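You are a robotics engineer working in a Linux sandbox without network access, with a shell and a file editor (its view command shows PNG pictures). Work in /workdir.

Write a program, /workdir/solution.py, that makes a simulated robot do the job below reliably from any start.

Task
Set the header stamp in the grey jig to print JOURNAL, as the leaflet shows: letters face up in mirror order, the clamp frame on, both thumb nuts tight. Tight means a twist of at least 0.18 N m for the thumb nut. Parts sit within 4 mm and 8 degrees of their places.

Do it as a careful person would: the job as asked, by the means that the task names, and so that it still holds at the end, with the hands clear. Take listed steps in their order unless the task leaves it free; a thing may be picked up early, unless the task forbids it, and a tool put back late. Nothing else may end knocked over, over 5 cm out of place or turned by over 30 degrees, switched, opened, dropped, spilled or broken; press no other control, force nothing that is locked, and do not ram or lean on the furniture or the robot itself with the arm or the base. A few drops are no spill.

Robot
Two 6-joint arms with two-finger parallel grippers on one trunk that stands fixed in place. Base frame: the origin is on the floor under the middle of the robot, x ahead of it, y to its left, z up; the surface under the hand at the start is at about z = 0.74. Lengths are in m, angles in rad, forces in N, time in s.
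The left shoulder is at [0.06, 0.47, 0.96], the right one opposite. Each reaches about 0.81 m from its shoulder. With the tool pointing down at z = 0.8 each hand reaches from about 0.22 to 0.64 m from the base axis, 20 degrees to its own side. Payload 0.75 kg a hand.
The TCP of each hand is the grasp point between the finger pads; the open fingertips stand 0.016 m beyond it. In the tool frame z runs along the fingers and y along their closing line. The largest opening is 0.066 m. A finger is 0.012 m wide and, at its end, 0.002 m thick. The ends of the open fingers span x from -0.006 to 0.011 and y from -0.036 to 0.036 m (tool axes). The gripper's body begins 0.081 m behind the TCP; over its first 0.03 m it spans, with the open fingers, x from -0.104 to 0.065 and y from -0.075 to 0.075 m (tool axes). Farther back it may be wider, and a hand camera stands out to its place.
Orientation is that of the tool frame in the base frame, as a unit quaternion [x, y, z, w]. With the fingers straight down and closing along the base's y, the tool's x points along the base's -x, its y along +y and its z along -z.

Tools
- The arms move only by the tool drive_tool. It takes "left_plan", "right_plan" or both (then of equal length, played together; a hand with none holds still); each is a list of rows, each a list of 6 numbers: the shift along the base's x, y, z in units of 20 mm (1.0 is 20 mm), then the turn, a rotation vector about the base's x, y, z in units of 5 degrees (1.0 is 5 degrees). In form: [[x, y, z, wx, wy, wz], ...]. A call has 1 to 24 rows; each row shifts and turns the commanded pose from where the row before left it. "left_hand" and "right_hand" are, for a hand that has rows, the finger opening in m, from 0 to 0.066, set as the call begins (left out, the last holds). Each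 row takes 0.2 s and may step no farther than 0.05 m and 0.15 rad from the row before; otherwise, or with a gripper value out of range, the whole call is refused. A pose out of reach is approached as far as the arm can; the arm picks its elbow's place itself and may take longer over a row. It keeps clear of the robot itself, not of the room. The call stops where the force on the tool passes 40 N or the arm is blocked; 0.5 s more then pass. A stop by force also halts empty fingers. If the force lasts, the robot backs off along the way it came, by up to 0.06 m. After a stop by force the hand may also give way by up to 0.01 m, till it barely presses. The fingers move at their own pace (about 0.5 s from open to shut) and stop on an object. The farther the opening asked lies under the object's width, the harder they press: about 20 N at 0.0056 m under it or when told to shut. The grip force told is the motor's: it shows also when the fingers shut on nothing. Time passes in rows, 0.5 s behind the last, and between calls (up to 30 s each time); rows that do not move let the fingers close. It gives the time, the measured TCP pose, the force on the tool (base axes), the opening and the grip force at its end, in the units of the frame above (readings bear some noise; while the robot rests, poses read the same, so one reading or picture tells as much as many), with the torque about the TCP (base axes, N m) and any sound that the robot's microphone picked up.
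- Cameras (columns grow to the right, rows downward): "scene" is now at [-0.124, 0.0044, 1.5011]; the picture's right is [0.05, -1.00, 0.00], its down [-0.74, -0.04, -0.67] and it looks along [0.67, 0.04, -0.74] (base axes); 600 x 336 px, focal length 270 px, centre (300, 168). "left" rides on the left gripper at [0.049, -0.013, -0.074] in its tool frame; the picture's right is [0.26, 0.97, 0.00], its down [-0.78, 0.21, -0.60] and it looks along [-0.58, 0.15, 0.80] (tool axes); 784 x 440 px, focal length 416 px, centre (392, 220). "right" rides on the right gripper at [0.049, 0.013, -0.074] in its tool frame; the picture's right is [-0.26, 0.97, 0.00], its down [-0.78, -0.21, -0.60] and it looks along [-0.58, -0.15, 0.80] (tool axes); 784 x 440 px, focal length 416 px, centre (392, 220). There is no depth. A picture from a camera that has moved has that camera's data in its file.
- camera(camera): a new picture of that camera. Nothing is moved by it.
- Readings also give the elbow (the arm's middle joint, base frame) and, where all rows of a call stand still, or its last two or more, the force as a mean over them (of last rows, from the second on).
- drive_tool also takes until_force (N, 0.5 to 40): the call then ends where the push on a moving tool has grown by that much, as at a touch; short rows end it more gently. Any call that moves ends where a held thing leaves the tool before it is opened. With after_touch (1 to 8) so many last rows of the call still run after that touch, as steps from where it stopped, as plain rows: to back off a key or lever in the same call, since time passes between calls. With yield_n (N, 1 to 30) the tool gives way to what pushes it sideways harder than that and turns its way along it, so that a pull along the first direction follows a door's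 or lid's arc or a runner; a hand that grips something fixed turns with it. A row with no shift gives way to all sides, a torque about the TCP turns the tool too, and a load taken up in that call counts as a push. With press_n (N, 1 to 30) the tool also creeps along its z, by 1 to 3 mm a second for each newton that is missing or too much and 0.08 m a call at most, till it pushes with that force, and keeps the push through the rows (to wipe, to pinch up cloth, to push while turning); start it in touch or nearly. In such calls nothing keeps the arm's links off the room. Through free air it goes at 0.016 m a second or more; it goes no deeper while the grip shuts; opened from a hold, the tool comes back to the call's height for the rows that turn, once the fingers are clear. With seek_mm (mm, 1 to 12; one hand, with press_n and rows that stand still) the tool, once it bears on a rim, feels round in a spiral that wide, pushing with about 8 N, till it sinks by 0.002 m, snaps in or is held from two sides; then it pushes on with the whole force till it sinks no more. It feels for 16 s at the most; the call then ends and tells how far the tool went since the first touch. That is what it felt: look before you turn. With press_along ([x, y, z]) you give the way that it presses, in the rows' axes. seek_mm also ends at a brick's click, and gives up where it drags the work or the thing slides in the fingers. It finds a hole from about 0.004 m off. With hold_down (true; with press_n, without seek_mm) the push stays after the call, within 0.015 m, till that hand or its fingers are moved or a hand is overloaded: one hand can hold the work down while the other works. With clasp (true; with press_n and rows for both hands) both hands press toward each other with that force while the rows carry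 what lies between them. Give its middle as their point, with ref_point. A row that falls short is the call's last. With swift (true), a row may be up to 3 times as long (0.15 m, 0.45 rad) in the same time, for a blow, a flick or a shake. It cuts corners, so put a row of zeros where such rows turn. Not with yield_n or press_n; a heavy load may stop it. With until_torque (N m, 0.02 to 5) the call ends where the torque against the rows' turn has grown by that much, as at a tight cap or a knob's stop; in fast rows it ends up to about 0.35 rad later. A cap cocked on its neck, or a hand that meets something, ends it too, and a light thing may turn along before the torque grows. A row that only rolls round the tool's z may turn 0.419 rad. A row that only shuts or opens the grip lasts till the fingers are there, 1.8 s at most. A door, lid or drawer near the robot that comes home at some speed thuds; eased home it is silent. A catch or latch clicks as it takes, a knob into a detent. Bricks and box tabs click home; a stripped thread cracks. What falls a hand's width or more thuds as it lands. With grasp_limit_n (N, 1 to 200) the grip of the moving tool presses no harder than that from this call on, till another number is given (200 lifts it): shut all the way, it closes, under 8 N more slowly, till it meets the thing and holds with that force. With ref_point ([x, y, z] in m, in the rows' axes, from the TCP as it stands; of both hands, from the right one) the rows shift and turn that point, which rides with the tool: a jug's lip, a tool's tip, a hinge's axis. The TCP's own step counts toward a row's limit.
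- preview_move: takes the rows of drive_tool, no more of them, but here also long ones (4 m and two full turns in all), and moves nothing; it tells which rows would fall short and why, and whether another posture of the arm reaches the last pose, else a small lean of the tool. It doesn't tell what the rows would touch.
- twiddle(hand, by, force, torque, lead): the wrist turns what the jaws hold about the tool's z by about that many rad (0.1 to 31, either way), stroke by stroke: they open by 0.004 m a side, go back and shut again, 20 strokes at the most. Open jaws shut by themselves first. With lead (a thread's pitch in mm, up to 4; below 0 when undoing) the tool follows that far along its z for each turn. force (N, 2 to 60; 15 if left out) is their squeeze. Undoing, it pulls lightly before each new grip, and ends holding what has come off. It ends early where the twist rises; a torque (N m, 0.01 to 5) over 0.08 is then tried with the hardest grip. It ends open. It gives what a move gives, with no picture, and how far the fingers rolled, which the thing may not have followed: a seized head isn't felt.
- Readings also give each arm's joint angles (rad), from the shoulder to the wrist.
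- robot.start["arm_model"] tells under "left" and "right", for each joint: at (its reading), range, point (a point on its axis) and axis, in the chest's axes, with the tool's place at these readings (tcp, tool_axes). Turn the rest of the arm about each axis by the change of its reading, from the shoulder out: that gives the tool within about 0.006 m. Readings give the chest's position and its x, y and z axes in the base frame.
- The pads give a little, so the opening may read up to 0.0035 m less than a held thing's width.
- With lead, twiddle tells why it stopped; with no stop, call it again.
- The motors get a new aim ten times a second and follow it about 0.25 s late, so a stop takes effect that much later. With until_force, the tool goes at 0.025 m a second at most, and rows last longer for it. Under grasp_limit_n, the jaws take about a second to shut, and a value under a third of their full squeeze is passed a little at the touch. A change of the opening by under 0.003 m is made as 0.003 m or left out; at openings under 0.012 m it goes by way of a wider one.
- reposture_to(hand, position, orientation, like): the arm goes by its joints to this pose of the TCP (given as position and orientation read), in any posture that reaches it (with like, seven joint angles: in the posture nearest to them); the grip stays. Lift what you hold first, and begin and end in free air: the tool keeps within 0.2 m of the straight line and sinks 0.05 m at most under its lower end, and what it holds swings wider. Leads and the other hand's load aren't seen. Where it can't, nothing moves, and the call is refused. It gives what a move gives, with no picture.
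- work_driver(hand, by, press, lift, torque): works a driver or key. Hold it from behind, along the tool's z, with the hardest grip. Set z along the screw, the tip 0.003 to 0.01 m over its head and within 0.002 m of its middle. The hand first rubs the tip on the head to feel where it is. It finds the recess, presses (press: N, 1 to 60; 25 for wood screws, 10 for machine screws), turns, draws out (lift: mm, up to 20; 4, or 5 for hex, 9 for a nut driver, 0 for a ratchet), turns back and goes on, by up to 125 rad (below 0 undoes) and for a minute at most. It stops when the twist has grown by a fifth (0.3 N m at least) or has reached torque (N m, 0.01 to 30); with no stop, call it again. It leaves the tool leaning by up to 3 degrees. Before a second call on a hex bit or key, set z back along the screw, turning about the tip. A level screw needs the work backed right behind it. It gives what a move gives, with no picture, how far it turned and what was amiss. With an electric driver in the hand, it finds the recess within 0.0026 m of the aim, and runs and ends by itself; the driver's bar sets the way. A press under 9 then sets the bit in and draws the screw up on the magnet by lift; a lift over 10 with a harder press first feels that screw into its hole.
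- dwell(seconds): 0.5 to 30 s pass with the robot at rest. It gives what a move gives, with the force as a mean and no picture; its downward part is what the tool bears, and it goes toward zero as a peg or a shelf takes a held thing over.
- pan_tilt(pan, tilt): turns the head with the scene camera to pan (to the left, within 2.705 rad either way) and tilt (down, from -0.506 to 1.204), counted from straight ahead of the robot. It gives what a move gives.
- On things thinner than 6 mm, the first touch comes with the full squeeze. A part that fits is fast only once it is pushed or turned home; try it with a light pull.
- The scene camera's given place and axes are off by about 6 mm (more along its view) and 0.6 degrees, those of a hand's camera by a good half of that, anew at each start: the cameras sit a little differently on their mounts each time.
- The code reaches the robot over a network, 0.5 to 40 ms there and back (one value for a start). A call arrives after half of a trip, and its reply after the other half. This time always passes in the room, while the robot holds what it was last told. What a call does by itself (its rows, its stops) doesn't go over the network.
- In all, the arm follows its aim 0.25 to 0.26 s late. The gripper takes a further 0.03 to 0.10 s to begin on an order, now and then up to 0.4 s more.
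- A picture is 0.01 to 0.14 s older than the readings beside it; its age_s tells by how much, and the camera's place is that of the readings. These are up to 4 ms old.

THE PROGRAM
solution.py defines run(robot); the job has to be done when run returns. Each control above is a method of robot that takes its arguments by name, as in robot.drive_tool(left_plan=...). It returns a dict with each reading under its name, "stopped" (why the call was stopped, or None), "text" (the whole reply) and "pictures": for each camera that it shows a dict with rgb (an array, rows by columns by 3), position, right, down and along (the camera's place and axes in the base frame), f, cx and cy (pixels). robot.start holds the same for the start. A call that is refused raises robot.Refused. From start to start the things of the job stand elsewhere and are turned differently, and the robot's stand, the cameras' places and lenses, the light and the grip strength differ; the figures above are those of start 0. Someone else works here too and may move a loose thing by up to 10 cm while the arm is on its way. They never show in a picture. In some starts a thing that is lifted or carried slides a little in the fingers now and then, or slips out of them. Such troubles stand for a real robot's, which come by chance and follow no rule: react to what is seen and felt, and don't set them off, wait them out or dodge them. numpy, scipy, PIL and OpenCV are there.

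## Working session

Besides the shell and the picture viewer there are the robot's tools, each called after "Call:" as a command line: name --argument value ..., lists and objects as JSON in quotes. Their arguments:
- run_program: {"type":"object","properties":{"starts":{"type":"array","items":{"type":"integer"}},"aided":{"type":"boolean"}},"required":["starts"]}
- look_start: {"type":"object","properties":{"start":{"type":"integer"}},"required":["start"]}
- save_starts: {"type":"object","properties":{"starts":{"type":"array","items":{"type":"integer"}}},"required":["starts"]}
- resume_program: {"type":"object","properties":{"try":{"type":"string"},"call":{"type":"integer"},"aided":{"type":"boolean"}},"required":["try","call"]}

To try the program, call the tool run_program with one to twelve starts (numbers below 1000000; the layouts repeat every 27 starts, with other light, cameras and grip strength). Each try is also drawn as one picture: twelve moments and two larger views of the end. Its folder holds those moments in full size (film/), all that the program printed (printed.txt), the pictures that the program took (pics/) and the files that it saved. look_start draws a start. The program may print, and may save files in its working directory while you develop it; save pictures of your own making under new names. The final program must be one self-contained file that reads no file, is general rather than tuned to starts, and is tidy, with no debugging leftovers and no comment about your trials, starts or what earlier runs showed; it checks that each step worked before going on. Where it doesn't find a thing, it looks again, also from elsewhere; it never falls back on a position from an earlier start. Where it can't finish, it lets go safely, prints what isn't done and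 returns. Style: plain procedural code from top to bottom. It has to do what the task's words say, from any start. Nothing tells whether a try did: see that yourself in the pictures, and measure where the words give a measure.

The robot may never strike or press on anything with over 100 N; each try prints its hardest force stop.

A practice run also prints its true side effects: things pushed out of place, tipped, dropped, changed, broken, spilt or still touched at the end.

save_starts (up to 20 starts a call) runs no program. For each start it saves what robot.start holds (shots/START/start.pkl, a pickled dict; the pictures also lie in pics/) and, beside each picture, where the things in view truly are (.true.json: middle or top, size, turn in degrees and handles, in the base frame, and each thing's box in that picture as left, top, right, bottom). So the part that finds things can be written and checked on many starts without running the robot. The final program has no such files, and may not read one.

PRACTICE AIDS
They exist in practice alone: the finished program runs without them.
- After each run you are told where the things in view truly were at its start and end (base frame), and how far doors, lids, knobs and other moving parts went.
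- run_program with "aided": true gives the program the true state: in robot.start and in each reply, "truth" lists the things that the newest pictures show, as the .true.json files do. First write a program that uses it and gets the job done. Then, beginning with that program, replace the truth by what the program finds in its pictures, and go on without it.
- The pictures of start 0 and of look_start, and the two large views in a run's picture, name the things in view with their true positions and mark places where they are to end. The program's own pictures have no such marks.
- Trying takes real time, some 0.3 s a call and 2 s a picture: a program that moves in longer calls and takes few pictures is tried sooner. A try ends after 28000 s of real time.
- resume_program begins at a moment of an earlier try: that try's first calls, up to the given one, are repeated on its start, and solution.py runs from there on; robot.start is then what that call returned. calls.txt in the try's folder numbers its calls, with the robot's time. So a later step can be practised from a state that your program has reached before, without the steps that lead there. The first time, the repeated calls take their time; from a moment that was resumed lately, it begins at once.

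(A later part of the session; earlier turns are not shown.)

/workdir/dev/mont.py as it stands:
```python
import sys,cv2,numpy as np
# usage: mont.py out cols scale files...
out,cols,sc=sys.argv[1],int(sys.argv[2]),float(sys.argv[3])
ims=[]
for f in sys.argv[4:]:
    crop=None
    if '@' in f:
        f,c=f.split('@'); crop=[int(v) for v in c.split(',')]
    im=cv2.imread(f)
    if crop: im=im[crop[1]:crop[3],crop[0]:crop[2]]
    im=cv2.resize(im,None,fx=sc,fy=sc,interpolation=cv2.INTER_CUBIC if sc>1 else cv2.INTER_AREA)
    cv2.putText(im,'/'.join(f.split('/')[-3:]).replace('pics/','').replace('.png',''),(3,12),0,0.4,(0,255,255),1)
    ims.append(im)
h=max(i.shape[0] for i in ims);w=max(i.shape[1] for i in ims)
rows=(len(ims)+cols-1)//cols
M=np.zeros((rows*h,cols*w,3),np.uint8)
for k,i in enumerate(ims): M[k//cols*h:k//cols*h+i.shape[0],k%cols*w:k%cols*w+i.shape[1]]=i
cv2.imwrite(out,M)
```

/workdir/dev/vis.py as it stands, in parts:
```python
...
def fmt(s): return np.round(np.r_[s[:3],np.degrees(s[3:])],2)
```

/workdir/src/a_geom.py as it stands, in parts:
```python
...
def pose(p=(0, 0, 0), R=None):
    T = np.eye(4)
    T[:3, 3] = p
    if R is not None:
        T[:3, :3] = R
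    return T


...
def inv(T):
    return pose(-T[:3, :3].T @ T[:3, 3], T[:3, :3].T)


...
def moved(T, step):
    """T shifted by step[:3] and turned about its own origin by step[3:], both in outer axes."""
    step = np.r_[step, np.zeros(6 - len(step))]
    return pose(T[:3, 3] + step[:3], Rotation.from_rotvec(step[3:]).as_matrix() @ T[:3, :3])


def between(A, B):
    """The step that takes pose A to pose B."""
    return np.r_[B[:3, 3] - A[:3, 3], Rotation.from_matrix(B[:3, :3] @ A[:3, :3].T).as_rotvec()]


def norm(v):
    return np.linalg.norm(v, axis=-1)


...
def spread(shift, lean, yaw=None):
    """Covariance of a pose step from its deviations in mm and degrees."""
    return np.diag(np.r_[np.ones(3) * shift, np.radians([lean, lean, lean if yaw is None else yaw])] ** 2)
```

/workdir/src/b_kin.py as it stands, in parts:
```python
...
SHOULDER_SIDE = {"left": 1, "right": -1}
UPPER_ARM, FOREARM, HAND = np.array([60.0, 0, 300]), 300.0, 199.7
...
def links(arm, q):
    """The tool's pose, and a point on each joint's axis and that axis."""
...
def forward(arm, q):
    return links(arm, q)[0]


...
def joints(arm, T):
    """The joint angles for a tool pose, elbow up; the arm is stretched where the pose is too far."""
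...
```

View /workdir/v/a.png

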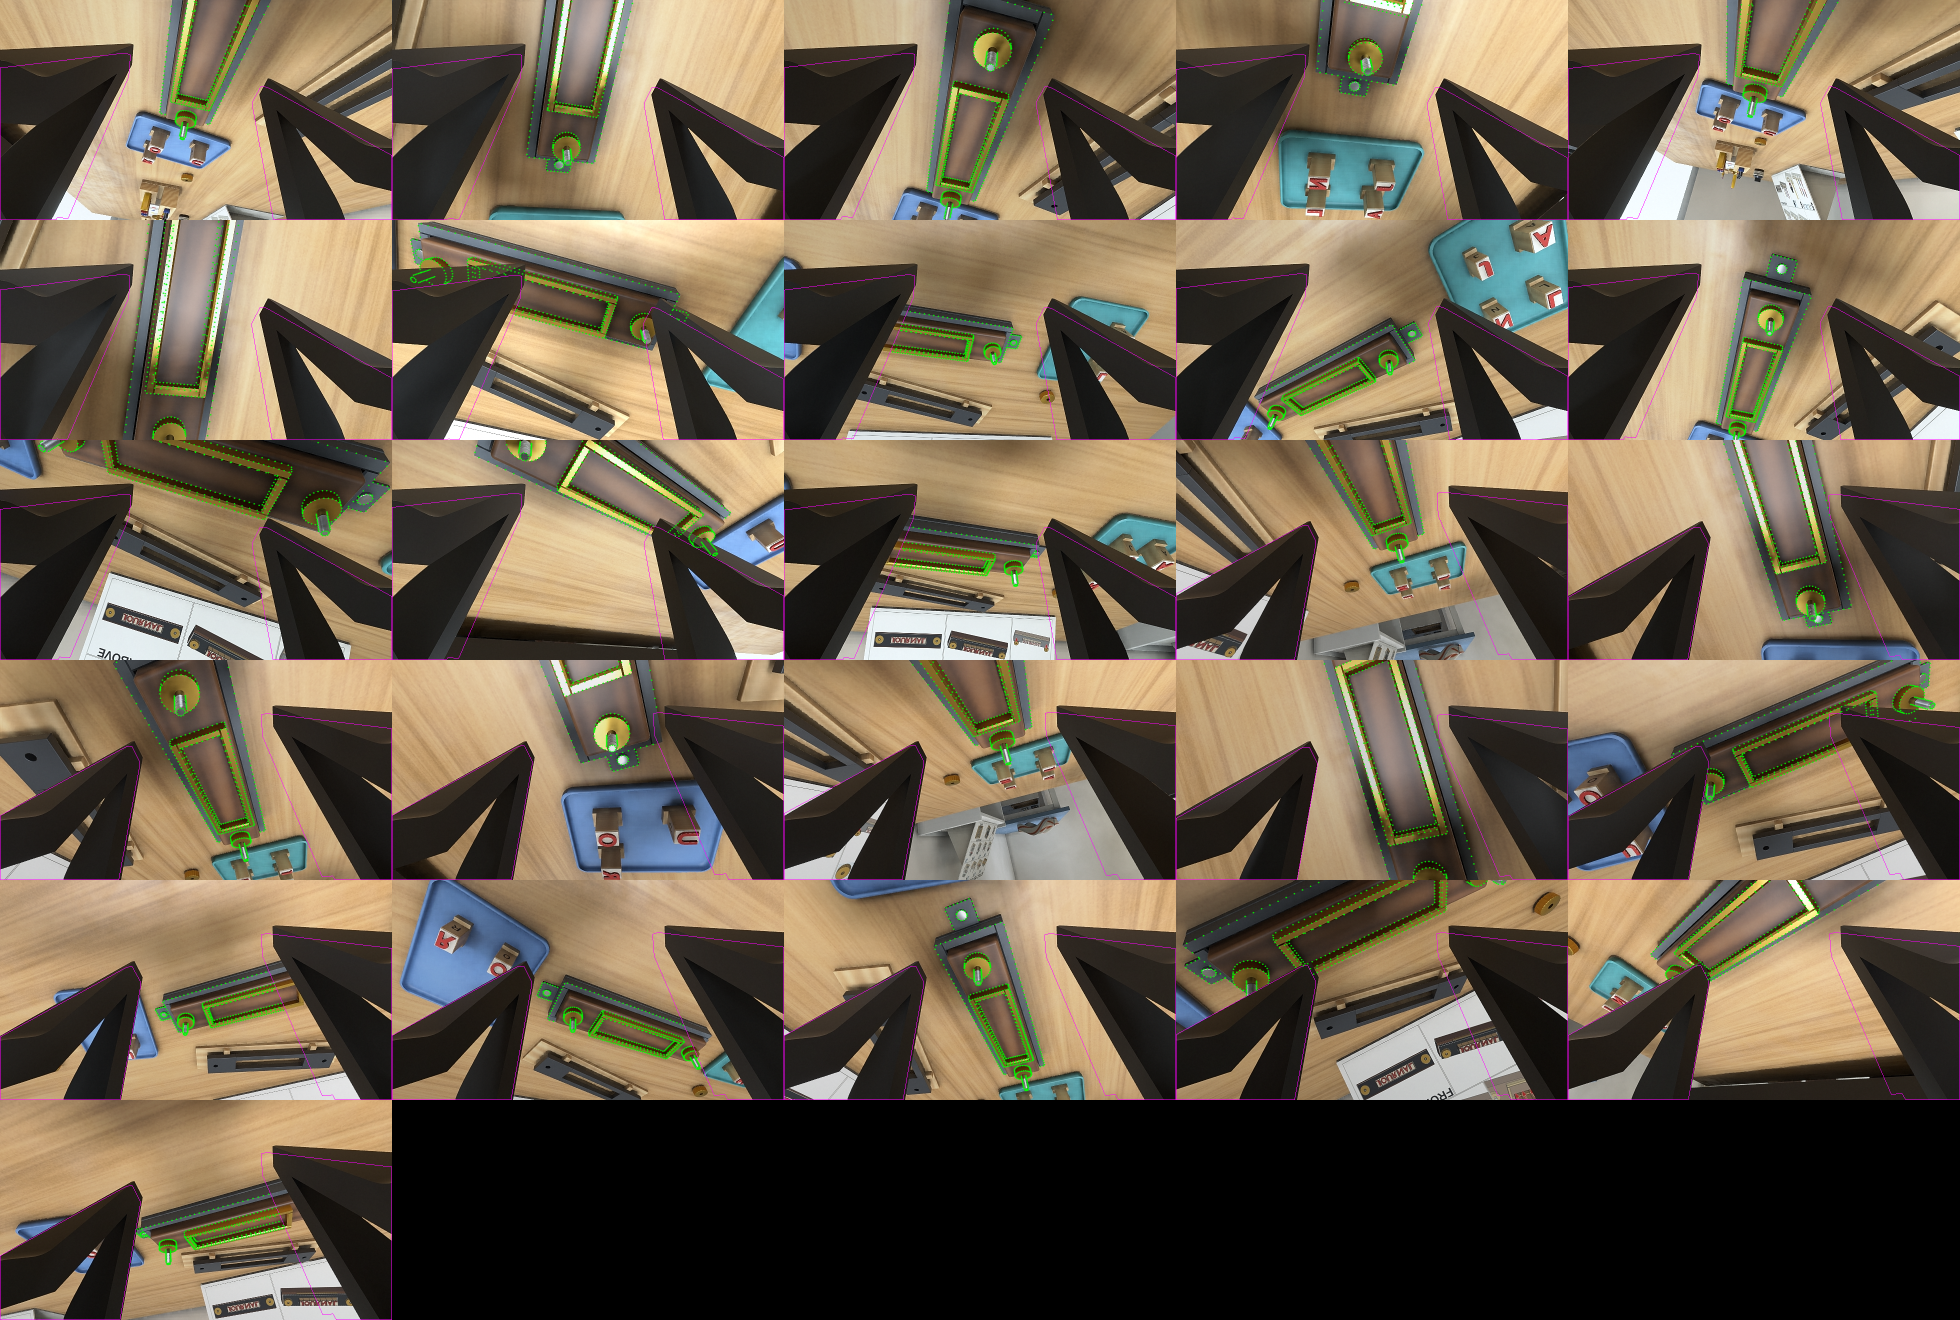

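```bash
cd /workdir && cat > /tmp/k2.py <<'E'
for f in ('src/a_geom.py','src/b_kin.py','dev/vis.py'): exec(open(f).read())
from scipy.optimize import least_squares
out=pickle.load(open('/tmp/k1.pkl','rb'))
def levers(arm,q):
    T,P,A=links(arm,q)
    # gravity torque per joint for rough masses
    ms=[((P[1]+P[2])/2,.8,1),((P[2]+P[3])/2,.9,2),(P[3]+.45*(T[:3,3]-P[3]),.9,4)]
    tau=np.zeros(6)
    for p,m,last in ms:
        for j in range(last+1): tau[j]+=A[j]@np.cross((p-P[j])/1000,[0,0,-9.81*m])
    return tau
for run in ('006_start15','006_start17'):
  for h in ('left','right'):
    S=[o for o in out if o['run']==run and o['h']==h and o['fit'].score>.6]
    arm=Bag(shoulder=np.array([60,470*SHOULDER_SIDE[h],960.]))
    mount=np.mean([inv(o['tool'])@o['cam'] for o in S],0);mount[:3,:3]=Rotation.from_matrix(mount[:3,:3]).as_matrix()
    print(run,h,'mount scatter',np.std([fmt(between(mount,inv(o['tool'])@o['cam'])) for o in S],0))
    for mode in ('off','off+sag','off+sag+base'):
        def res(x,show=False):
            R=[]
            for o in S:
                q=o['q']+x[:6]*1e-3
                if 'sag' in mode: q=q+levers(arm,o['q'])*np.r_[0,x[12:16],0]*1e-3
                T=forward(arm,q)
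                if 'base' in mode: T=moved(T,x[16:19])
                cam=T@moved(mount,np.r_[x[6:9],x[9:12]*1e-3])
                pred=o['tool']@mount@inv(cam)@o['g'] if 0 else o['cam']@inv(cam)@o['g']
                e=between(pred,o['fit'].pose);C=np.linalg.inv(o['fit'].known*3+np.eye(6)*1e-4)+spread(.15,.07)
                R.append(np.linalg.solve(np.linalg.cholesky(C),e))
                if show: print('     ',o['k'],fmt(e),norm(R[-1]).round(1))
            return np.r_[np.concatenate(R),x/np.r_[[40]*6,[5]*3,[20]*3,[10]*4,[5]*3]]
        s=least_squares(res,np.zeros(19),loss='soft_l1',f_scale=2)
        sd=np.sqrt(np.diag(np.linalg.inv(s.jac.T@s.jac)))
        print('  ',mode,'rms',np.sqrt(np.mean(s.fun[:-19]**2)).round(2),'x',s.x.round(1))
        if mode=='off+sag': print('      sd',sd.round(1));res(s.x,True)
E
python3 /tmp/k2.py
```

```text
006_start15 left mount scatter [0.28 0.31 0.17 0.07 0.03 0.04]
   off rms 3.25 x [ 21.4  22.4 -42.2 -25.1  71.   48.9  -2.4  -0.4  -3.   -1.4   7.4  11.7   0.    0.    0.    0.    0.    0.    0. ]
   off+sag rms 2.66 x [ 20.9  36.  -16.1 -24.   72.5  48.   -2.1  -0.3  -4.3  -1.3   5.   11.4  -1.   -7.7  -5.   -5.7   0.    0.    0. ]
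      sd [ 0.4  4.   8.9  0.6  1.7 19.2  0.3  0.9  0.6  0.8  0.8 19.2  0.4  2.4  3.5  3.5  5.   5.   5. ]
      3 [ 0.39 -0.06 -0.06 -0.19 -0.2  -0.01] 2.7
      20 [-0.62  0.53  0.28 -0.02 -0.4   0.04] 7.0
      37 [-0.28  1.07 -0.65  0.01 -0.04  0.08] 8.3
      71 [ 0.58 -0.53 -0.27 -0.42 -0.3  -0.33] 6.1
      75 [-0.3   0.32  0.33  0.08 -0.08  0.11] 3.3
      77 [-0.78 -1.42  1.09  0.13 -0.12  0.17] 8.0
      79 [-0.19 -1.32 -0.26  0.2   0.19  0.16] 8.9
      81 [ 0.19  0.48 -0.81  0.09 -0.02  0.21] 6.7
      83 [ 1.01  0.07 -0.13  0.09 -0.36  0.31] 7.2
      85 [-0.04  0.07  0.24 -0.06 -0.26  0.07] 3.2
      87 [-1.07 -1.26  0.74  0.22 -0.29  0.39] 6.9
   off+sag+base rms 0.61 x [  7.5   1.9  -3.9 -26.5  52.7  40.1  -2.3  -1.   -2.7  -1.6   5.8  10.5  -0.    0.8   0.2  -0.7  10.7   1.    1. ]
006_start15 right mount scatter [0.31 0.22 0.17 0.05 0.04 0.05]
   off rms 3.3 x [-14.6 -18.8  29.2  54.9 -30.3  33.1  -0.   -3.8   0.6  -2.1  -2.8  10.8   0.    0.    0.    0.    0.    0.    0. ]
   off+sag rms 2.94 x [-15.4 -29.6  -6.8  55.7 -34.4  31.3  -0.6  -3.7   1.3  -1.9   1.1  10.2   0.6  11.   -9.1  -4.3   0.    0.    0. ]
      sd [ 0.3  4.2 11.2  0.6  1.5 18.7  0.2  0.9  0.5  0.7  0.9 18.7  0.4  2.9  3.9  4.   5.   5.   5. ]
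      114 [-0.06  0.96 -0.59 -0.13  0.24 -0.05] 4.4
      131 [ 0.19  0.51 -0.11 -0.21 -0.1  -0.04] 4.2
      148 [ 0.02  0.7   0.38 -0.19  0.14  0.13] 6.3
      165 [ 0.37  0.59  0.78 -0.13 -0.15 -0.03] 5.4
      182 [-0.02  0.43 -0.15 -0.24  0.12 -0.15] 3.2
      184 [ 0.18 -0.03  0.11 -0.3  -0.   -0.27] 4.5
      186 [ 0.24  0.64 -0.07 -0.12  0.09  0.02] 4.9
      188 [ 0.36 -1.16 -0.08 -0.1   0.06  0.16] 7.1
      190 [-0.34 -0.96  0.65  0.   -0.13  0.11] 5.7
      192 [-0.27  0.    0.52 -0.26  0.11 -0.  ] 4.1
      194 [-0.12 -0.38 -0.25 -0.01  0.01  0.29] 4.7
      196 [-0.03 -0.13 -0.08 -0.36 -0.19 -0.05] 4.0
      198 [ 0.61 -0.94 -0.87 -0.53  2.76 -0.13] 19.5
   off+sag+base rms 2.11 x [-20.5 -10.4   2.1  55.5 -20.9  29.4  -0.4  -3.7  -0.9  -0.9   0.5   9.8   0.3   0.4 -13.9  -2.8  -5.4  -1.1  -3. ]
006_start17 left mount scatter [0.27 0.24 0.15 0.08 0.12 0.05]
   off rms 1.57 x [ 2.8  3.1 -7.2 -9.   9.  34.4 -2.   0.8 -3.   0.7  2.8  7.8  0.   0.   0.   0.   0.   0.   0. ]
   off+sag rms 1.48 x [ 2.9 -3.7  6.3 -9.   7.9 34.3 -2.1  0.7 -2.4  0.5  3.4  7.9  0.5 -3.   1.7 10.   0.   0.   0. ]
      sd [ 0.2  3.5  8.3  0.5  1.2 18.5  0.3  0.9  0.4  0.6  0.8 18.5  0.3  2.2  2.6  2.8  5.   5.   5. ]
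      3 [-0.15 -1.94 -0.77 -0.33  0.09 -0.18] 7.8
      20 [ 0.1   0.13  0.08 -0.08 -0.11  0.09] 1.8
      37 [-0.04  0.23 -0.02  0.08 -0.04 -0.03] 1.5
      54 [ 0.49 -0.33  0.69 -0.12 -0.1   0.14] 2.8
      71 [-0.06 -0.25  0.03  0.29  0.11  0.01] 2.1
      73 [ 0.23  0.04  0.27 -0.02 -0.2   0.01] 2.2
      75 [ 0.32  0.14 -0.35 -0.1  -0.15 -0.06] 2.1
      77 [-0.59 -0.12  0.43 -0.01 -0.38 -0.14] 3.5
      79 [-0.38  0.62  0.82  0.32 -0.56  0.22] 4.8
      81 [ 0.49 -0.56 -0.26 -0.03 -0.07 -0.02] 3.9
      83 [-0.01  0.03 -0.07 -0.05 -0.12 -0.05] 1.3
      87 [ 0.3   0.12 -0.12 -0.2  -0.66 -0.49] 4.2
   off+sag+base rms 1.45 x [ 4.6 -3.9  5.3 -8.8  8.8 35.3 -2.1  0.8 -2.3  0.5  3.5  8.   0.5 -2.9  2.4 10.1 -0.8 -0.7 -0.1]
006_start17 right mount scatter [0.36 0.23 0.16 0.1  0.12 0.05]
   off rms 2.74 x [-16.8  -8.8  13.3  44.8  -8.3 -20.2  -0.5   2.1  -0.6   3.3  -1.2  -6.7   0.    0.    0.    0.    0.    0.    0. ]
   off+sag rms 2.61 x [-16.9  -5.3  -6.   44.5 -10.8 -21.   -0.6   2.1  -0.5   3.   -0.4  -6.9  -0.5   5.8  -7.2   3.3   0.    0.    0. ]
      sd [ 0.3  2.7  6.9  0.6  1.1 18.1  0.3  0.9  0.4  0.6  0.7 18.1  0.3  1.9  3.5  2.9  5.   5.   5. ]
      104 [-0.05  0.85 -0.42 -0.04  0.12 -0.1 ] 3.7
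      121 [ 0.42  0.28  0.12 -0.02 -0.12 -0.33] 5.2
      138 [ 0.24  0.01 -0.02 -0.09 -0.12  0.07] 2.3
      155 [ 0.17  0.18  0.51 -0.01 -0.11 -0.05] 2.3
      172 [-0.2   0.34 -0.18 -0.04  0.04 -0.05] 2.1
      174 [ 0.34 -0.14  0.4  -0.14 -0.17 -0.16] 4.2
      176 [-0.07 -0.37 -0.05 -0.15  0.08  0.07] 3.1
      178 [ 0.06 -0.35  0.49  0.08  0.08  0.09] 3.7
      180 [-0.37  0.58 -0.01  0.1   0.06  0.11] 4.3
      182 [0.15 0.04 0.   0.01 0.09 0.04] 1.6
      184 [-0.33  0.09 -0.01 -0.02  0.13  0.12] 2.6
      186 [-0.07  0.02  0.03 -0.14 -0.12  0.14] 2.3
      188 [ 0.79 -0.82 -1.49 -0.21  2.77 -0.23] 20.0
   off+sag+base rms 2.42 x [-20.5  -0.8 -15.2  44.   -1.9 -22.6  -0.5   2.   -2.5   3.1  -0.6  -7.2  -0.7   5.  -12.   -2.7  -2.6   0.5  -3.8]
```

```bash
cd /workdir && cat > /tmp/k2.py <<'E'
for f in ('src/a_geom.py','src/b_kin.py','dev/vis.py'): exec(open(f).read())
from scipy.optimize import least_squares
out=pickle.load(open('/tmp/k1.pkl','rb'))
def levers(arm,q):
    T,P,A=links(arm,q)
    ms=[((P[1]+P[2])/2,.8,1),((P[2]+P[3])/2,.9,2),(P[3]+.45*(T[:3,3]-P[3]),.9,4)]
    tau=np.zeros(6)
    for p,m,last in ms:
        for j in range(last+1): tau[j]+=A[j]@np.cross((p-P[j])/1000,[0,0,-9.81*m])
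    return tau
for run in ('006_start15','006_start17'):
  for h in ('left','right'):
    S=[o for o in out if o['run']==run and o['h']==h and o['fit'].score>.6 and (run[-2:],o['k']) not in (('15',198),('17',188),('17',3))]
    arm=Bag(shoulder=np.array([60,470*SHOULDER_SIDE[h],960.]))
    mount=np.mean([inv(o['tool'])@o['cam'] for o in S],0);mount[:3,:3]=Rotation.from_matrix(mount[:3,:3]).as_matrix()
    print(run,h,o['r']['chest position'] if 0 else '')
    for mode in ('off+base','off+sag+base','off+base+rot','off+base+len','off+base+play'):
        def res(x,show=False):
            global UPPER_ARM,FOREARM,HAND
            R=[]
            for o in S:
                q=o['q']+x[:6]*1e-3
                if 'sag' in mode: q=q+levers(arm,o['q'])*np.r_[0,x[12:16],0]*1e-3
                if 'play' in mode: q=q+np.tanh(levers(arm,o['q'])/.05)*np.r_[0,0,0,x[14:16],0]*1e-3
                if 'len' in mode: UPPER_ARM,FOREARM,HAND=np.array([60,0,300+x[12]]),300+x[13],199.7
                T=forward(arm,q);UPPER_ARM,FOREARM,HAND=np.array([60.,0,300]),300.,199.7
                if 'rot' in mode: T=pose(arm.shoulder)@moved(np.eye(4),np.r_[0,0,0,x[12:14]*1e-3,0])@pose(-arm.shoulder)@T
                if 'base' in mode: T=moved(T,x[16:19])
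                cam=T@moved(mount,np.r_[x[6:9],x[9:12]*1e-3])
                pred=o['cam']@inv(cam)@o['g']
                e=between(pred,o['fit'].pose);C=np.linalg.inv(o['fit'].known*3+np.eye(6)*1e-4)+spread(.2,.08)
                R.append(np.linalg.solve(np.linalg.cholesky(C),e))
                if show: print('     ',o['k'],fmt(e),norm(R[-1]).round(1),levers(arm,o['q']))
            return np.r_[np.concatenate(R),x/np.r_[[40]*6,[5]*3,[20]*3,[10]*4,[10]*3]]
        s=least_squares(res,np.zeros(19),loss='soft_l1',f_scale=2)
        sd=np.sqrt(np.diag(np.linalg.inv(s.jac.T@s.jac)))
        print('  ',mode,'rms',np.sqrt(np.mean(s.fun[:-19]**2)).round(2),'x',s.x.round(1))
        if mode=='off+base': print('      sd',sd.round(1));res(s.x,True)
E
python3 /tmp/k2.py
```

```text
006_start15 left 
   off+base rms 0.54 x [  7.4   2.3  -1.8 -26.7  52.9  40.   -2.3  -1.   -2.8  -1.6   5.8  10.5  -0.   -0.   -0.   -0.   10.7   1.1   1. ]
      sd [ 1.2  2.2  2.6  0.5  2.2 18.9  0.3  0.9  0.5  0.6  0.6 18.9 10.  10.  10.  10.   0.6  0.6  1.3]
      3 [-0.05 -0.34 -0.2  -0.02  0.04  0.05] 1.5 [0.   9.46 3.92 0.19 0.14 0.  ]
      20 [ 0.12  0.05  0.1   0.06 -0.1   0.1 ] 1.6 [0.   9.53 3.94 0.19 0.14 0.  ]
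      37 [-0.01  0.16  0.02  0.01 -0.   -0.04] 0.9 [0.   9.32 3.74 0.05 0.02 0.  ]
      71 [ 0.06 -0.36 -0.19 -0.06  0.04 -0.08] 1.7 [0.   9.5  3.87 0.29 0.15 0.  ]
      75 [-0.05  0.01  0.22  0.12  0.11  0.03] 1.4 [0.   9.19 3.87 0.09 0.06 0.  ]
      77 [-0.26 -0.1   0.28  0.08 -0.02 -0.04] 1.2 [ 0.    8.5   3.86  0.   -0.02  0.  ]
      79 [-0.2   0.03  0.14  0.03  0.09 -0.03] 0.9 [ 0.    7.23  3.56  0.   -0.03  0.  ]
      81 [ 0.13 -0.19 -0.19  0.02 -0.07  0.01] 1.3 [ 0.    8.64  3.68 -0.   -0.02  0.  ]
      83 [ 0.01  0.1  -0.11 -0.07 -0.   -0.04] 1.1 [ 0.    8.91  3.89 -0.06  0.31  0.  ]
      85 [ 0.07  0.12  0.16 -0.01 -0.12  0.09] 1.7 [0.   9.27 3.86 0.15 0.1  0.  ]
      87 [-0.46 -0.04  0.15 -0.08 -0.02 -0.17] 1.0 [ 0.    8.41  3.65 -0.22  0.04  0.  ]
   off+sag+base rms 0.54 x [  7.4   1.9  -4.1 -26.7  52.7  40.1  -2.3  -1.   -2.7  -1.6   5.8  10.5  -0.    0.8   0.2  -0.4  10.8   1.1   1. ]
   off+base+rot rms 0.53 x [  7.7   2.2  -1.5 -26.1  52.8  40.1  -2.3  -1.   -2.8  -2.    5.9  10.6  -0.8   0.8  -0.   -0.   10.6   1.    0.9]
   off+base+len rms 0.52 x [  7.4   1.9  -1.4 -26.8  52.7  40.1  -2.2  -1.   -3.   -1.6   5.9  10.5  -0.3  -0.8   0.    0.   11.4   0.4   0.6]
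   off+base+play rms 0.54 x [  7.4   2.3  -1.7 -26.7  52.8  40.   -2.3  -1.   -2.8  -1.6   5.8  10.5   0.   -0.   -0.1   0.   10.7   1.2   1. ]
006_start15 right 
   off+base rms 0.73 x [-18.7  -3.1   1.7  57.3 -23.1  30.6  -0.4  -3.6   0.8  -0.2   0.1  10.    0.   -0.   -0.   -0.   -4.6  -2.5   0.6]
      sd [ 1.2  2.   2.3  0.6  2.  18.7  0.2  0.9  0.4  0.6  0.6 18.7 10.  10.  10.  10.   0.6  0.6  1.2]
      114 [ 0.15  0.47 -0.31  0.12  0.02  0.01] 2.0 [ 0.   10.02  4.06 -0.18  0.16  0.  ]
      131 [ 0.01 -0.05  0.13 -0.06 -0.13  0.09] 1.7 [ 0.   10.05  4.05 -0.19  0.15  0.  ]
      148 [-0.09  0.01  0.01 -0.    0.03  0.06] 0.9 [ 0.    9.81  3.87 -0.05  0.02  0.  ]
      165 [-0.04 -0.09  0.25 -0.05 -0.06 -0.09] 1.7 [ 0.    9.79  3.86 -0.05  0.02  0.  ]
      182 [ 0.2   0.24 -0.14  0.04 -0.1   0.04] 1.4 [ 0.    9.96  4.02 -0.29  0.19  0.  ]
      184 [ 0.13 -0.25  0.13 -0.12 -0.04  0.03] 1.7 [ 0.    9.95  4.   -0.28  0.19  0.  ]
      186 [ 0.02  0.42 -0.05 -0.05 -0.01  0.  ] 2.1 [ 0.    9.75  3.97 -0.09  0.07  0.  ]
      188 [-0.48 -0.33 -0.02 -0.04  0.04  0.06] 2.6 [ 0.    9.15  3.92  0.   -0.03  0.  ]
      190 [-0.1  -0.06  0.08 -0.05 -0.1  -0.03] 0.9 [ 0.    7.77  3.64  0.   -0.03  0.  ]
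      192 [ 0.23 -0.05  0.2  -0.12  0.06 -0.13] 2.4 [ 0.    9.08  3.77  0.   -0.01  0.  ]
      194 [-0.05  0.2  -0.2   0.04 -0.05  0.  ] 1.5 [0.   9.47 4.02 0.08 0.3  0.  ]
      196 [ 0.15 -0.31  0.08 -0.08 -0.25 -0.01] 1.9 [ 0.    9.78  3.98 -0.14  0.12  0.  ]
   off+sag+base rms 0.66 x [-19.1  -7.6  13.8  57.3 -23.5  30.2  -0.4  -3.6   0.5  -0.2   0.4   9.9   0.4  -3.   -4.6   4.4  -4.7  -2.3   0.2]
   off+base+rot rms 0.64 x [-19.8   1.5   1.8  55.7 -23.2  30.   -0.4  -3.6   0.6   0.1   0.6   9.8   5.3  -1.3  -0.   -0.   -5.   -2.1   0.4]
   off+base+len rms 0.71 x [-18.6  -3.9   2.9  57.4 -23.7  30.5  -0.3  -3.6   0.7  -0.2   0.2  10.   -0.7  -1.    0.   -0.   -3.5  -1.4   0.5]
   off+base+play rms 0.65 x [-18.8  -6.1   5.9  57.3 -25.3  30.3  -0.4  -3.6   1.3  -0.1   0.6   9.9   0.   -0.   -0.2   1.4  -4.3  -2.3   0.7]
006_start17 left 
   off+base rms 1.16 x [ 3.8  2.6 -8.3 -9.4 10.8 35.1 -2.1  0.8 -3.2  0.6  2.3  8.   0.   0.  -0.  -0.  -0.4 -0.4 -0.8]
      sd [ 1.3  2.4  2.6  0.6  2.2 18.5  0.3  0.9  0.5  0.8  0.7 18.5 10.  10.  10.  10.   0.7  0.6  1.4]
      20 [ 0.03  0.23  0.04 -0.05 -0.1   0.09] 1.7 [ 0.   10.2   4.1   0.19  0.16  0.  ]
      37 [-0.2   0.14  0.12  0.05  0.04 -0.03] 1.3 [0.   9.96 3.89 0.05 0.01 0.  ]
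      54 [ 0.24 -0.25  0.65 -0.04 -0.04  0.13] 2.2 [0.   9.96 3.93 0.05 0.03 0.  ]
      71 [ 0.09 -0.31 -0.01  0.18  0.11  0.  ] 1.7 [ 0.   10.12  4.07  0.29  0.2   0.  ]
      73 [ 0.32  0.12  0.25 -0.02 -0.21  0.02] 2.2 [ 0.   10.11  4.05  0.29  0.2   0.  ]
      75 [ 0.25  0.17 -0.35 -0.09 -0.14 -0.06] 1.8 [0.   9.94 4.   0.09 0.07 0.  ]
      77 [-0.79  0.03  0.29  0.07 -0.35 -0.14] 4.0 [ 0.    9.38  3.93  0.   -0.03  0.  ]
      79 [-0.45  0.35  0.55  0.34 -0.5   0.23] 4.3 [ 0.    7.98  3.67  0.   -0.03  0.  ]
      81 [ 0.29 -0.72 -0.24 -0.04  0.02 -0.01] 3.2 [ 0.    9.28  3.81 -0.   -0.01  0.  ]
      83 [ 0.15 -0.25 -0.15 -0.1  -0.2  -0.03] 2.3 [ 0.    9.68  4.07 -0.08  0.3   0.  ]
      87 [ 0.25  0.09 -0.05 -0.14 -0.7  -0.45] 4.2 [ 0.    9.29  3.83 -0.24  0.03  0.  ]
   off+sag+base rms 1.07 x [ 3.8 -2.1  7.4 -9.5  9.3 35.1 -2.1  0.8 -2.6  0.4  2.6  8.   0.5 -3.8  0.3  9.3 -0.4 -0.3 -0.2]
   off+base+rot rms 1.0 x [ 5.  -5.4 -5.8 -7.3 10.8 35.9 -2.1  0.8 -3.1 -0.6  2.1  8.2  1.6  7.6  0.  -0.  -0.4 -1.  -1.1]
   off+base+len rms 1.15 x [ 3.7  2.6 -8.1 -9.4 10.5 35.1 -2.1  0.8 -3.2  0.5  2.3  8.  -0.3  0.   0.  -0.  -0.2 -0.5 -0.5]
   off+base+play rms 1.1 x [ 3.8  0.3 -5.4 -9.2  9.2 35.1 -2.1  0.8 -2.9  0.6  2.8  8.   0.   0.  -0.3  1.2 -0.2 -0.5 -0.9]
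006_start17 right 
   off+base rms 1.0 x [-18.   -7.6   5.8  46.   -3.1 -21.1  -0.6   2.1  -1.4   4.1  -0.4  -7.   -0.   -0.   -0.    0.   -1.2  -0.6  -2.4]
      sd [ 1.4  2.2  2.7  0.6  2.1 18.1  0.3  0.9  0.5  0.6  0.6 18.1 10.  10.  10.  10.   0.7  0.6  1.2]
      104 [ 0.16  0.75 -0.34  0.03  0.06 -0.05] 2.8 [ 0.    9.39  3.9  -0.19  0.13  0.  ]
      121 [ 0.39  0.13  0.12  0.07 -0.06 -0.24] 3.3 [ 0.    9.39  3.87 -0.19  0.13  0.  ]
      138 [ 0.16 -0.12 -0.2  -0.06 -0.1   0.03] 1.7 [ 0.    9.17  3.72 -0.05  0.02  0.  ]
      155 [-0.11  0.01  0.32  0.04  0.04 -0.08] 1.5 [ 0.    9.16  3.72 -0.05  0.02  0.  ]
      172 [-0.07  0.24 -0.33  0.07 -0.03  0.09] 1.8 [ 0.    9.37  3.82 -0.29  0.14  0.  ]
      174 [ 0.28 -0.27  0.18 -0.02 -0.12  0.05] 2.2 [ 0.    9.36  3.8  -0.29  0.13  0.  ]
      176 [-0.18 -0.45 -0.07 -0.15  0.13  0.07] 3.0 [ 0.    9.08  3.83 -0.09  0.05  0.  ]
      178 [-0.42 -0.24  0.67  0.08  0.15  0.04] 2.4 [ 0.    8.33  3.83 -0.   -0.03  0.  ]
      180 [-0.52  0.57 -0.02  0.08  0.11  0.03] 3.6 [ 0.    7.07  3.54 -0.   -0.03  0.  ]
      182 [ 0.13  0.01 -0.05  0.04  0.12 -0.03] 1.4 [ 0.    8.45  3.64  0.   -0.01  0.  ]
      184 [-0.25  0.34  0.01  0.02  0.15 -0.03] 2.3 [0.   8.8  3.85 0.06 0.31 0.  ]
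      186 [-0.03  0.03  0.12 -0.01 -0.12  0.17] 2.1 [ 0.    9.16  3.83 -0.14  0.1   0.  ]
   off+sag+base rms 0.97 x [-18.   -1.7   0.8  45.8  -5.2 -21.3  -0.6   2.1  -1.    4.   -0.4  -7.   -0.4   1.2  -3.1   4.1  -1.4  -0.9  -1.1]
   off+base+rot rms 0.99 x [-17.5  -1.3   4.8  47.   -3.3 -20.9  -0.7   2.1  -1.4   3.8  -0.1  -6.9   2.7  -4.8  -0.   -0.   -1.2  -1.   -2.1]
   off+base+len rms 0.98 x [-17.8  -7.7   6.6  46.2  -4.  -21.2  -0.6   2.2  -1.3   4.1  -0.5  -7.   -1.3  -0.2  -0.    0.   -0.3   0.   -1.3]
   off+base+play rms 0.95 x [-18.1  -8.8   7.4  45.5  -4.  -21.2  -0.6   2.2  -1.6   4.   -0.2  -7.   -0.    0.   -1.2   0.5  -1.   -0.4  -2.8]
```

```bash
cd /workdir && cat runs/006_start15/pics/005_left.json; cat > /tmp/k3.py <<'E'
for f in ('src/a_geom.py','src/b_kin.py','dev/vis.py'): exec(open(f).read())
from scipy.optimize import least_squares
out=pickle.load(open('/tmp/k1.pkl','rb'))
for run in ('006_start15','006_start17'):
  for h in ('left','right'):
    S=[o for o in out if o['run']==run and o['h']==h and o['fit'].score>.6 and (run[-2:],o['k']) not in (('15',198),('17',188),('17',3))]
    arm=Bag(shoulder=np.array([60,470*SHOULDER_SIDE[h],960.]));sg=-SHOULDER_SIDE[h]
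    mount=np.mean([inv(o['tool'])@o['cam'] for o in S],0);mount[:3,:3]=Rotation.from_matrix(mount[:3,:3]).as_matrix()
    print(run,h,mount[:3,3])
    for mode in ('tool','cam','avg','enc','all'):
        for o in S:
            qa=o['q'];qb=joints(arm,o['cam']@inv(mount));qc=np.array(o['r'][h+'_joint angles'])[[0,1,3,4,5,6]]*[sg,1,1,sg,1,sg]
            o['qq']=dict(tool=qa,cam=qb,avg=(qa+qb)/2,enc=qc,all=(qa+qb+qc)/3)[mode]
        def res(x):
            R=[]
            for o in S:
                T=moved(forward(arm,o['qq']+x[:6]*1e-3),x[12:15])
                cam=T@moved(mount,np.r_[x[6:9],x[9:12]*1e-3])
                e=between(o['cam']@inv(cam)@o['g'],o['fit'].pose);C=np.linalg.inv(o['fit'].known*3+np.eye(6)*1e-4)+spread(.2,.08)
                R.append(np.linalg.solve(np.linalg.cholesky(C),e))
            return np.r_[np.concatenate(R),x/np.r_[[40]*6,[5]*3,[6]*3,[10]*3]]
        s=least_squares(res,np.zeros(15),loss='soft_l1',f_scale=2)
        print('  ',mode,'rms',np.sqrt(np.mean(s.fun[:-15]**2)).round(2),'x',s.x.round(1))
E
python3 /tmp/k3.py; python3 - <<'E'
import pickle
s=pickle.load(open('/workdir/shots/15/start.pkl','rb'));print(s['arm_model']);print(s['pictures']['left'].keys())
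E
```

```text
{"position": [0.4474, 0.1141, 0.8951], "right": [0.9649, 0.244, -0.0965], "down": [0.2183, -0.5421, 0.8115], "along": [0.1457, -0.8042, -0.5763], "f": 415.6, "cx": 392.0, "cy": 220.0, "age_s": 0.041}006_start15 left [ 48.52 -13.   -74.05]
   tool rms 0.54 x [  7.4   2.3  -1.7 -26.7  52.9  49.5  -2.4  -1.4  -2.8  -1.6   5.7   1.1  10.7   1.1   1. ]
   cam rms 0.69 x [  7.   -0.3   1.2 -27.1  52.1  49.5  -2.4  -1.6  -2.7  -1.7   5.9   1.1  11.4   1.2   0.5]
   avg rms 0.54 x [  7.2   1.1  -0.3 -26.9  52.5  49.5  -2.4  -1.5  -2.7  -1.7   5.8   1.1  11.    1.2   0.8]
   enc rms 1.05 x [  7.6  -2.    1.5 -26.5  54.6  48.8  -2.2  -1.5  -3.4  -1.5   4.4   1.1  10.9   0.6  -1. ]
   all rms 0.59 x [  7.2  -0.1   0.4 -26.7  53.1  49.1  -2.3  -1.5  -3.   -1.6   5.3   1.1  11.    1.    0.2]
006_start15 right [ 48.56  12.84 -74.89]
   tool rms 0.73 x [-18.7  -3.1   1.7  57.3 -23.1  39.5  -0.3  -4.    0.8  -0.2   0.1   1.1  -4.6  -2.5   0.6]
   cam rms 0.91 x [-17.1  -4.6   3.6  57.1 -23.2  41.   -0.3  -4.   -0.4  -0.1   0.1   1.1  -3.7  -2.7  -0.9]
   avg rms 0.76 x [-17.9  -3.8   2.7  57.2 -23.2  40.2  -0.3  -4.    0.2  -0.1   0.1   1.1  -4.2  -2.6  -0.1]
   enc rms 1.42 x [-19.7  -2.5   0.3  57.3 -22.1  39.6  -0.1  -4.    0.1  -0.   -0.4   1.1  -5.3  -2.2   0.2]
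   all rms 0.84 x [-18.7  -3.3   1.7  57.3 -22.7  39.9  -0.2  -4.    0.3  -0.1  -0.1   1.1  -4.6  -2.5   0. ]
006_start17 left [ 48.59 -12.76 -73.97]
   tool rms 1.16 x [ 3.8  2.6 -8.3 -9.4 10.8 42.2 -2.2  0.5 -3.2  0.6  2.2  0.8 -0.4 -0.4 -0.8]
   cam rms 1.26 x [ 4.9  3.1 -7.3 -7.6 10.6 42.6 -2.1  0.7 -3.6  1.3  2.5  0.8 -0.8 -1.4 -0.6]
   avg rms 1.19 x [ 4.4  2.9 -7.8 -8.5 10.7 42.4 -2.1  0.6 -3.4  0.9  2.4  0.8 -0.6 -0.9 -0.7]
   enc rms 1.63 x [  2.1  -2.1  -4.3 -10.   10.6  39.9  -2.5   0.4  -3.6   0.3   2.3   0.8   0.5   0.2  -2.4]
   all rms 1.25 x [ 3.6  1.  -6.4 -9.  10.6 41.6 -2.3  0.5 -3.5  0.7  2.3  0.8 -0.3 -0.6 -1.3]
006_start17 right [ 48.55  12.94 -74.69]
   tool rms 1.0 x [-18.   -7.6   5.7  46.   -3.1 -27.3  -0.7   2.4  -1.4   4.1  -0.4  -0.8  -1.2  -0.6  -2.4]
   cam rms 1.05 x [-17.5  -6.9   3.7  46.9  -4.3 -26.8  -0.8   2.5  -1.9   4.7  -0.3  -0.8  -1.5  -1.4  -3.3]
   avg rms 0.98 x [-17.7  -7.2   4.6  46.5  -3.7 -27.   -0.7   2.5  -1.7   4.4  -0.3  -0.8  -1.3  -1.   -2.9]
   enc rms 1.26 x [-17.3 -15.3  15.7  44.7  -6.1 -26.4  -0.7   2.4  -2.2   4.6  -1.2  -0.7  -0.2   0.4  -4.2]
   all rms 0.96 x [-17.5 -10.1   8.6  45.9  -4.5 -26.7  -0.7   2.5  -1.8   4.5  -0.6  -0.8  -0.9  -0.5  -3.3]
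{'left': {'at': [0.30683, 0.1665, 0.0, 1.5523, -0.00175, 1.43641, 0.30508], 'range': [[-3.05433, 3.05433], [-1.81514, 1.22173], [0.0, 0.0], [0.03491, 3.10669], [-3.05433, 3.05433], [-1.8326, 2.19911], [-3.05433, 3.05433]], 'point': [[0.06, 0.47, -0.048], [0.06, 0.47, 0.0], [0.06, 0.47, 0.0], [0.1634, 0.4372, 0.286], [0.3519, 0.3775, 0.2565], [0.4462, 0.3476, 0.2418], [0.4449, 0.3482, 0.137]], 'axis': [[0.0, 0.0, -1.0], [0.302, 0.9533, 0.0], [0.0, 0.0, 0.0], [0.302, 0.9533, 0.0], [-0.9429, 0.2987, 0.1474], [0.3023, 0.9532, 0.0017], [0.0124, -0.0058, 0.9999]], 'slides': [False, False, False, False, False, False, False], 'tcp': [0.4438, 0.3488, 0.042], 'tool_axes': [[-0.9999, 0.0012, 0.0116], [0.0013, 1.0, 0.0057], [-0.0116, 0.0057, -0.9999]]}, 'right': {'at': [0.95173, 0.49306, 0.0, 1.12539, -0.00017, 1.54165, 0.94579], 'range': [[-3.05433, 3.05433], [-1.81514, 1.22173], [0.0, 0.0], [0.03491, 3.10669], [-3.05433, 3.05433], [-1.8326, 2.19911], [-3.05433, 3.05433]], 'point': [[0.06, -0.47, -0.0481], [0.06, -0.47, 0.0], [0.06, -0.47, 0.0], [0.1728, -0.3116, 0.2361], [0.2888, -0.149, 0.2266], [0.3467, -0.0676, 0.2218], [0.3456, -0.0692, 0.1171]], 'axis': [[0.0, 0.0, 1.0], [-0.8144, 0.5803, 0.0], [0.0, 0.0, 0.0], [-0.8144, 0.5803, 0.0], [0.5797, 0.8135, -0.0476], [-0.8144, 0.5803, -0.0001], [-0.0106, -0.0151, -0.9998]], 'slides': [False, False, False, False, False, False, False], 'tcp': [0.3447, -0.0706, 0.0221], 'tool_axes': [[-0.9999, -0.0051, 0.0099], [-0.0052, 0.9999, -0.015], [-0.0098, -0.0151, -0.9998]]}}
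dict_keys(['position', 'right', 'down', 'along', 'f', 'cx', 'cy', 'age_s', 'rgb'])
```

```bash
cd /workdir && cat > /tmp/tab2.py <<'E'
import json,glob,pickle
lay={}
for s in range(27):
    T={}
    for f in glob.glob(f'shots/{s}/pics/*.true.json'):
        for t in json.load(open(f))['things']: T[(t['name'],tuple(t['centre']))]=t
    lay[s]=list(T.values())
    g=lambda n:[(round(t['centre'][0]*1000),round(t['centre'][1]*1000),int(t['yaw'])) for t in T.values() if n in t['name']]
    print(s,'S',[x[:2] for x in g('stamp block')],'F',g('clamp frame'),'N',[x[:2] for x in g('thumb nut')],'Lf',g('stamp leaflet'),'T',g('teal'),g('blue'),[(t['name'][:14],)+tuple(round(c*1000) for c in t['centre'][:2]) for t in T.values() if not any(k in t['name'] for k in ('letter','stamp','frame','nut','tray'))])
pickle.dump(lay,open('/tmp/lay.pkl','wb'))
print([t for s in lay for t in lay[s] if 'leaflet' in t['name']][:3])
E
python3 /tmp/tab2.py; python3 dev/mont.py v/a.png 5 1.0 $(for s in 0 1 2 3 4 5 6 7 8 9 10 11 12 13 14 15 16 17 18 19 20 21 22 23 24 25 26; do ls shots/$s/pics/*scene.png | sed 's/$/@120,30,500,260/'; done)
```

```text
0 S [(465, -30)] F [(584, -6, -90)] N [(606, 240), (385, -163)] Lf [] T [(412, 171, -86)] [(426, -267, -95)] []
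1 S [(465, 20)] F [(551, 5, -98)] N [(638, -131)] Lf [] T [(524, 277, -97)] [(401, -247, -103)] []
2 S [(515, -30)] F [(615, -20, -79)] N [(662, 248), (435, -70)] Lf [] T [(539, 244, -71)] [(542, -304, -105)] []
3 S [(465, 70)] F [(555, 76, -94)] N [(629, 72), (366, 13)] Lf [(773, -25, -91)] T [(352, 318, -105)] [(523, -146, -85)] [('fountain pen c', 428, -420)]
4 S [(465, 20)] F [(570, 20, -90)] N [(386, 69), (670, -172)] Lf [] T [(413, 253, -104)] [(439, -220, -75)] [('fountain pen c', 428, -470)]
5 S [(465, 120)] F [(555, 113, -91)] N [(374, 92), (618, -62)] Lf [] T [(372, 349, -70)] [(489, -158, -94)] []
6 S [(465, 20)] F [(544, 40, -89)] N [(650, 261)] Lf [] T [(481, 297, -94)] [(502, -202, -83)] []
7 S [(465, 20)] F [(565, -5, -90)] N [(610, 214), (549, -287)] Lf [] T [(376, 272, -104)] [(402, -208, -91)] []
8 S [(465, 20)] F [(554, 11, -88)] N [(346, 71), (390, -20)] Lf [(751, 12, -101)] T [(388, 279, -112)] [(412, -220, -82)] []
9 S [(515, -30)] F [(610, -23, -83)] N [(647, 208), (697, -153)] Lf [] T [(521, 212, -80)] [(501, -271, -87)] []
10 S [(465, 20)] F [(596, 9, -101)] N [(597, 194), (259, -90)] Lf [] T [(452, 219, -91)] [(573, -209, -88)] []
11 S [(465, 120)] F [(556, 113, -101)] N [(552, 395), (616, -50)] Lf [] T [(386, 348, -116)] [(424, -152, -76)] []
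12 S [(465, 20)] F [(591, -2, -106)] N [(687, 184), (246, -146)] Lf [] T [(462, 228, -74)] [(492, -256, -119)] []
13 S [(465, 20)] F [(595, 35, -88)] N [(617, -168), (613, -268)] Lf [] T [(430, 280, -95)] [(417, -184, -105)] [('fountain pen c', 428, -470)]
14 S [(515, 20)] F [(613, -6, -88)] N [(588, 264), (680, 147)] Lf [] T [(443, 241, -62)] [(440, -213, -59)] []
15 S [(465, 20)] F [(612, 27, -105)] N [(572, 247)] Lf [] T [(452, 266, -90)] [(463, -196, -102)] []
16 S [(465, -80)] F [(543, -61, -91)] N [(559, 115), (609, -140)] Lf [] T [(368, 159, -61)] [(449, -341, -113)] []
17 S [(465, -30)] F [(570, -31, -103)] N [(295, -307)] Lf [] T [(520, 225, -59)] [(441, -251, -84)] []
18 S [(465, -30)] F [(575, -8, -88)] N [(344, 93), (300, -65)] Lf [] T [(518, 243, -127)] [(511, -297, -100)] []
19 S [(465, 20)] F [(563, 35, -85)] N [(672, 271), (641, 54)] Lf [] T [(487, 297, -73)] [(356, -205, -95)] []
20 S [] F [(593, 27, -90)] N [(390, 149)] Lf [] T [(545, 289, -95)] [] [('fountain pen c', 478, -560), ('nib section', 535, -560), ('fountain pen c', 478, -515), ('marble pen sta', 525, -740), ('nib holder', 505, -515), ('fountain pen c', 478, -470)]
21 S [(465, -80)] F [(558, -64, -81)] N [(555, 300), (652, -279)] Lf [] T [(360, 135, -86)] [(502, -343, -73)] []
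22 S [(465, -80)] F [(586, -110, -116)] N [(549, 125), (359, -227)] Lf [] T [(397, 185, -83)] [(536, -341, -74)] []
23 S [(465, -30)] F [(565, -42, -101)] N [(433, 350), (382, -273)] Lf [] T [(499, 209, -71)] [(516, -259, -97)] []
24 S [(465, 20)] F [(570, 0, -95)] N [(351, -40), (464, -135)] Lf [] T [(446, 242, -72)] [(577, -217, -93)] []
25 S [(465, 20)] F [(556, 15, -89)] N [(716, 250), (619, -267)] Lf [(731, -15, -93)] T [(384, 278, -52)] [(414, -252, -97)] []
26 S [(465, -180)] F [(567, -193, -98)] N [(655, -290), (579, -376)] Lf [] T [(364, 74, -86)] [(436, -424, -85)] []
[{'name': 'header stamp leaflet', 'centre': [0.773, -0.025, 0.873], 'size': [0.42, 0.193, 0.265], 'yaw': -91.0, 'tilt': 0, 'foot_top_z': [0.74, 1.005], 'box': [0, 237, 287, 440]}, {'name': 'header stamp leaflet', 'centre': [0.751, 0.012, 0.873], 'size': [0.42, 0.193, 0.265], 'yaw': -101.0, 'tilt': 0, 'foot_top_z': [0.74, 1.005], 'box': [0, 200, 192, 440]}, {'name': 'header stamp leaflet', 'centre': [0.731, -0.015, 0.873], 'size': [0.42, 0.193, 0.265], 'yaw': -93.0, 'tilt': 0, 'foot_top_z': [0.74, 1.005], 'box': [0, 221, 233, 440]}]
```

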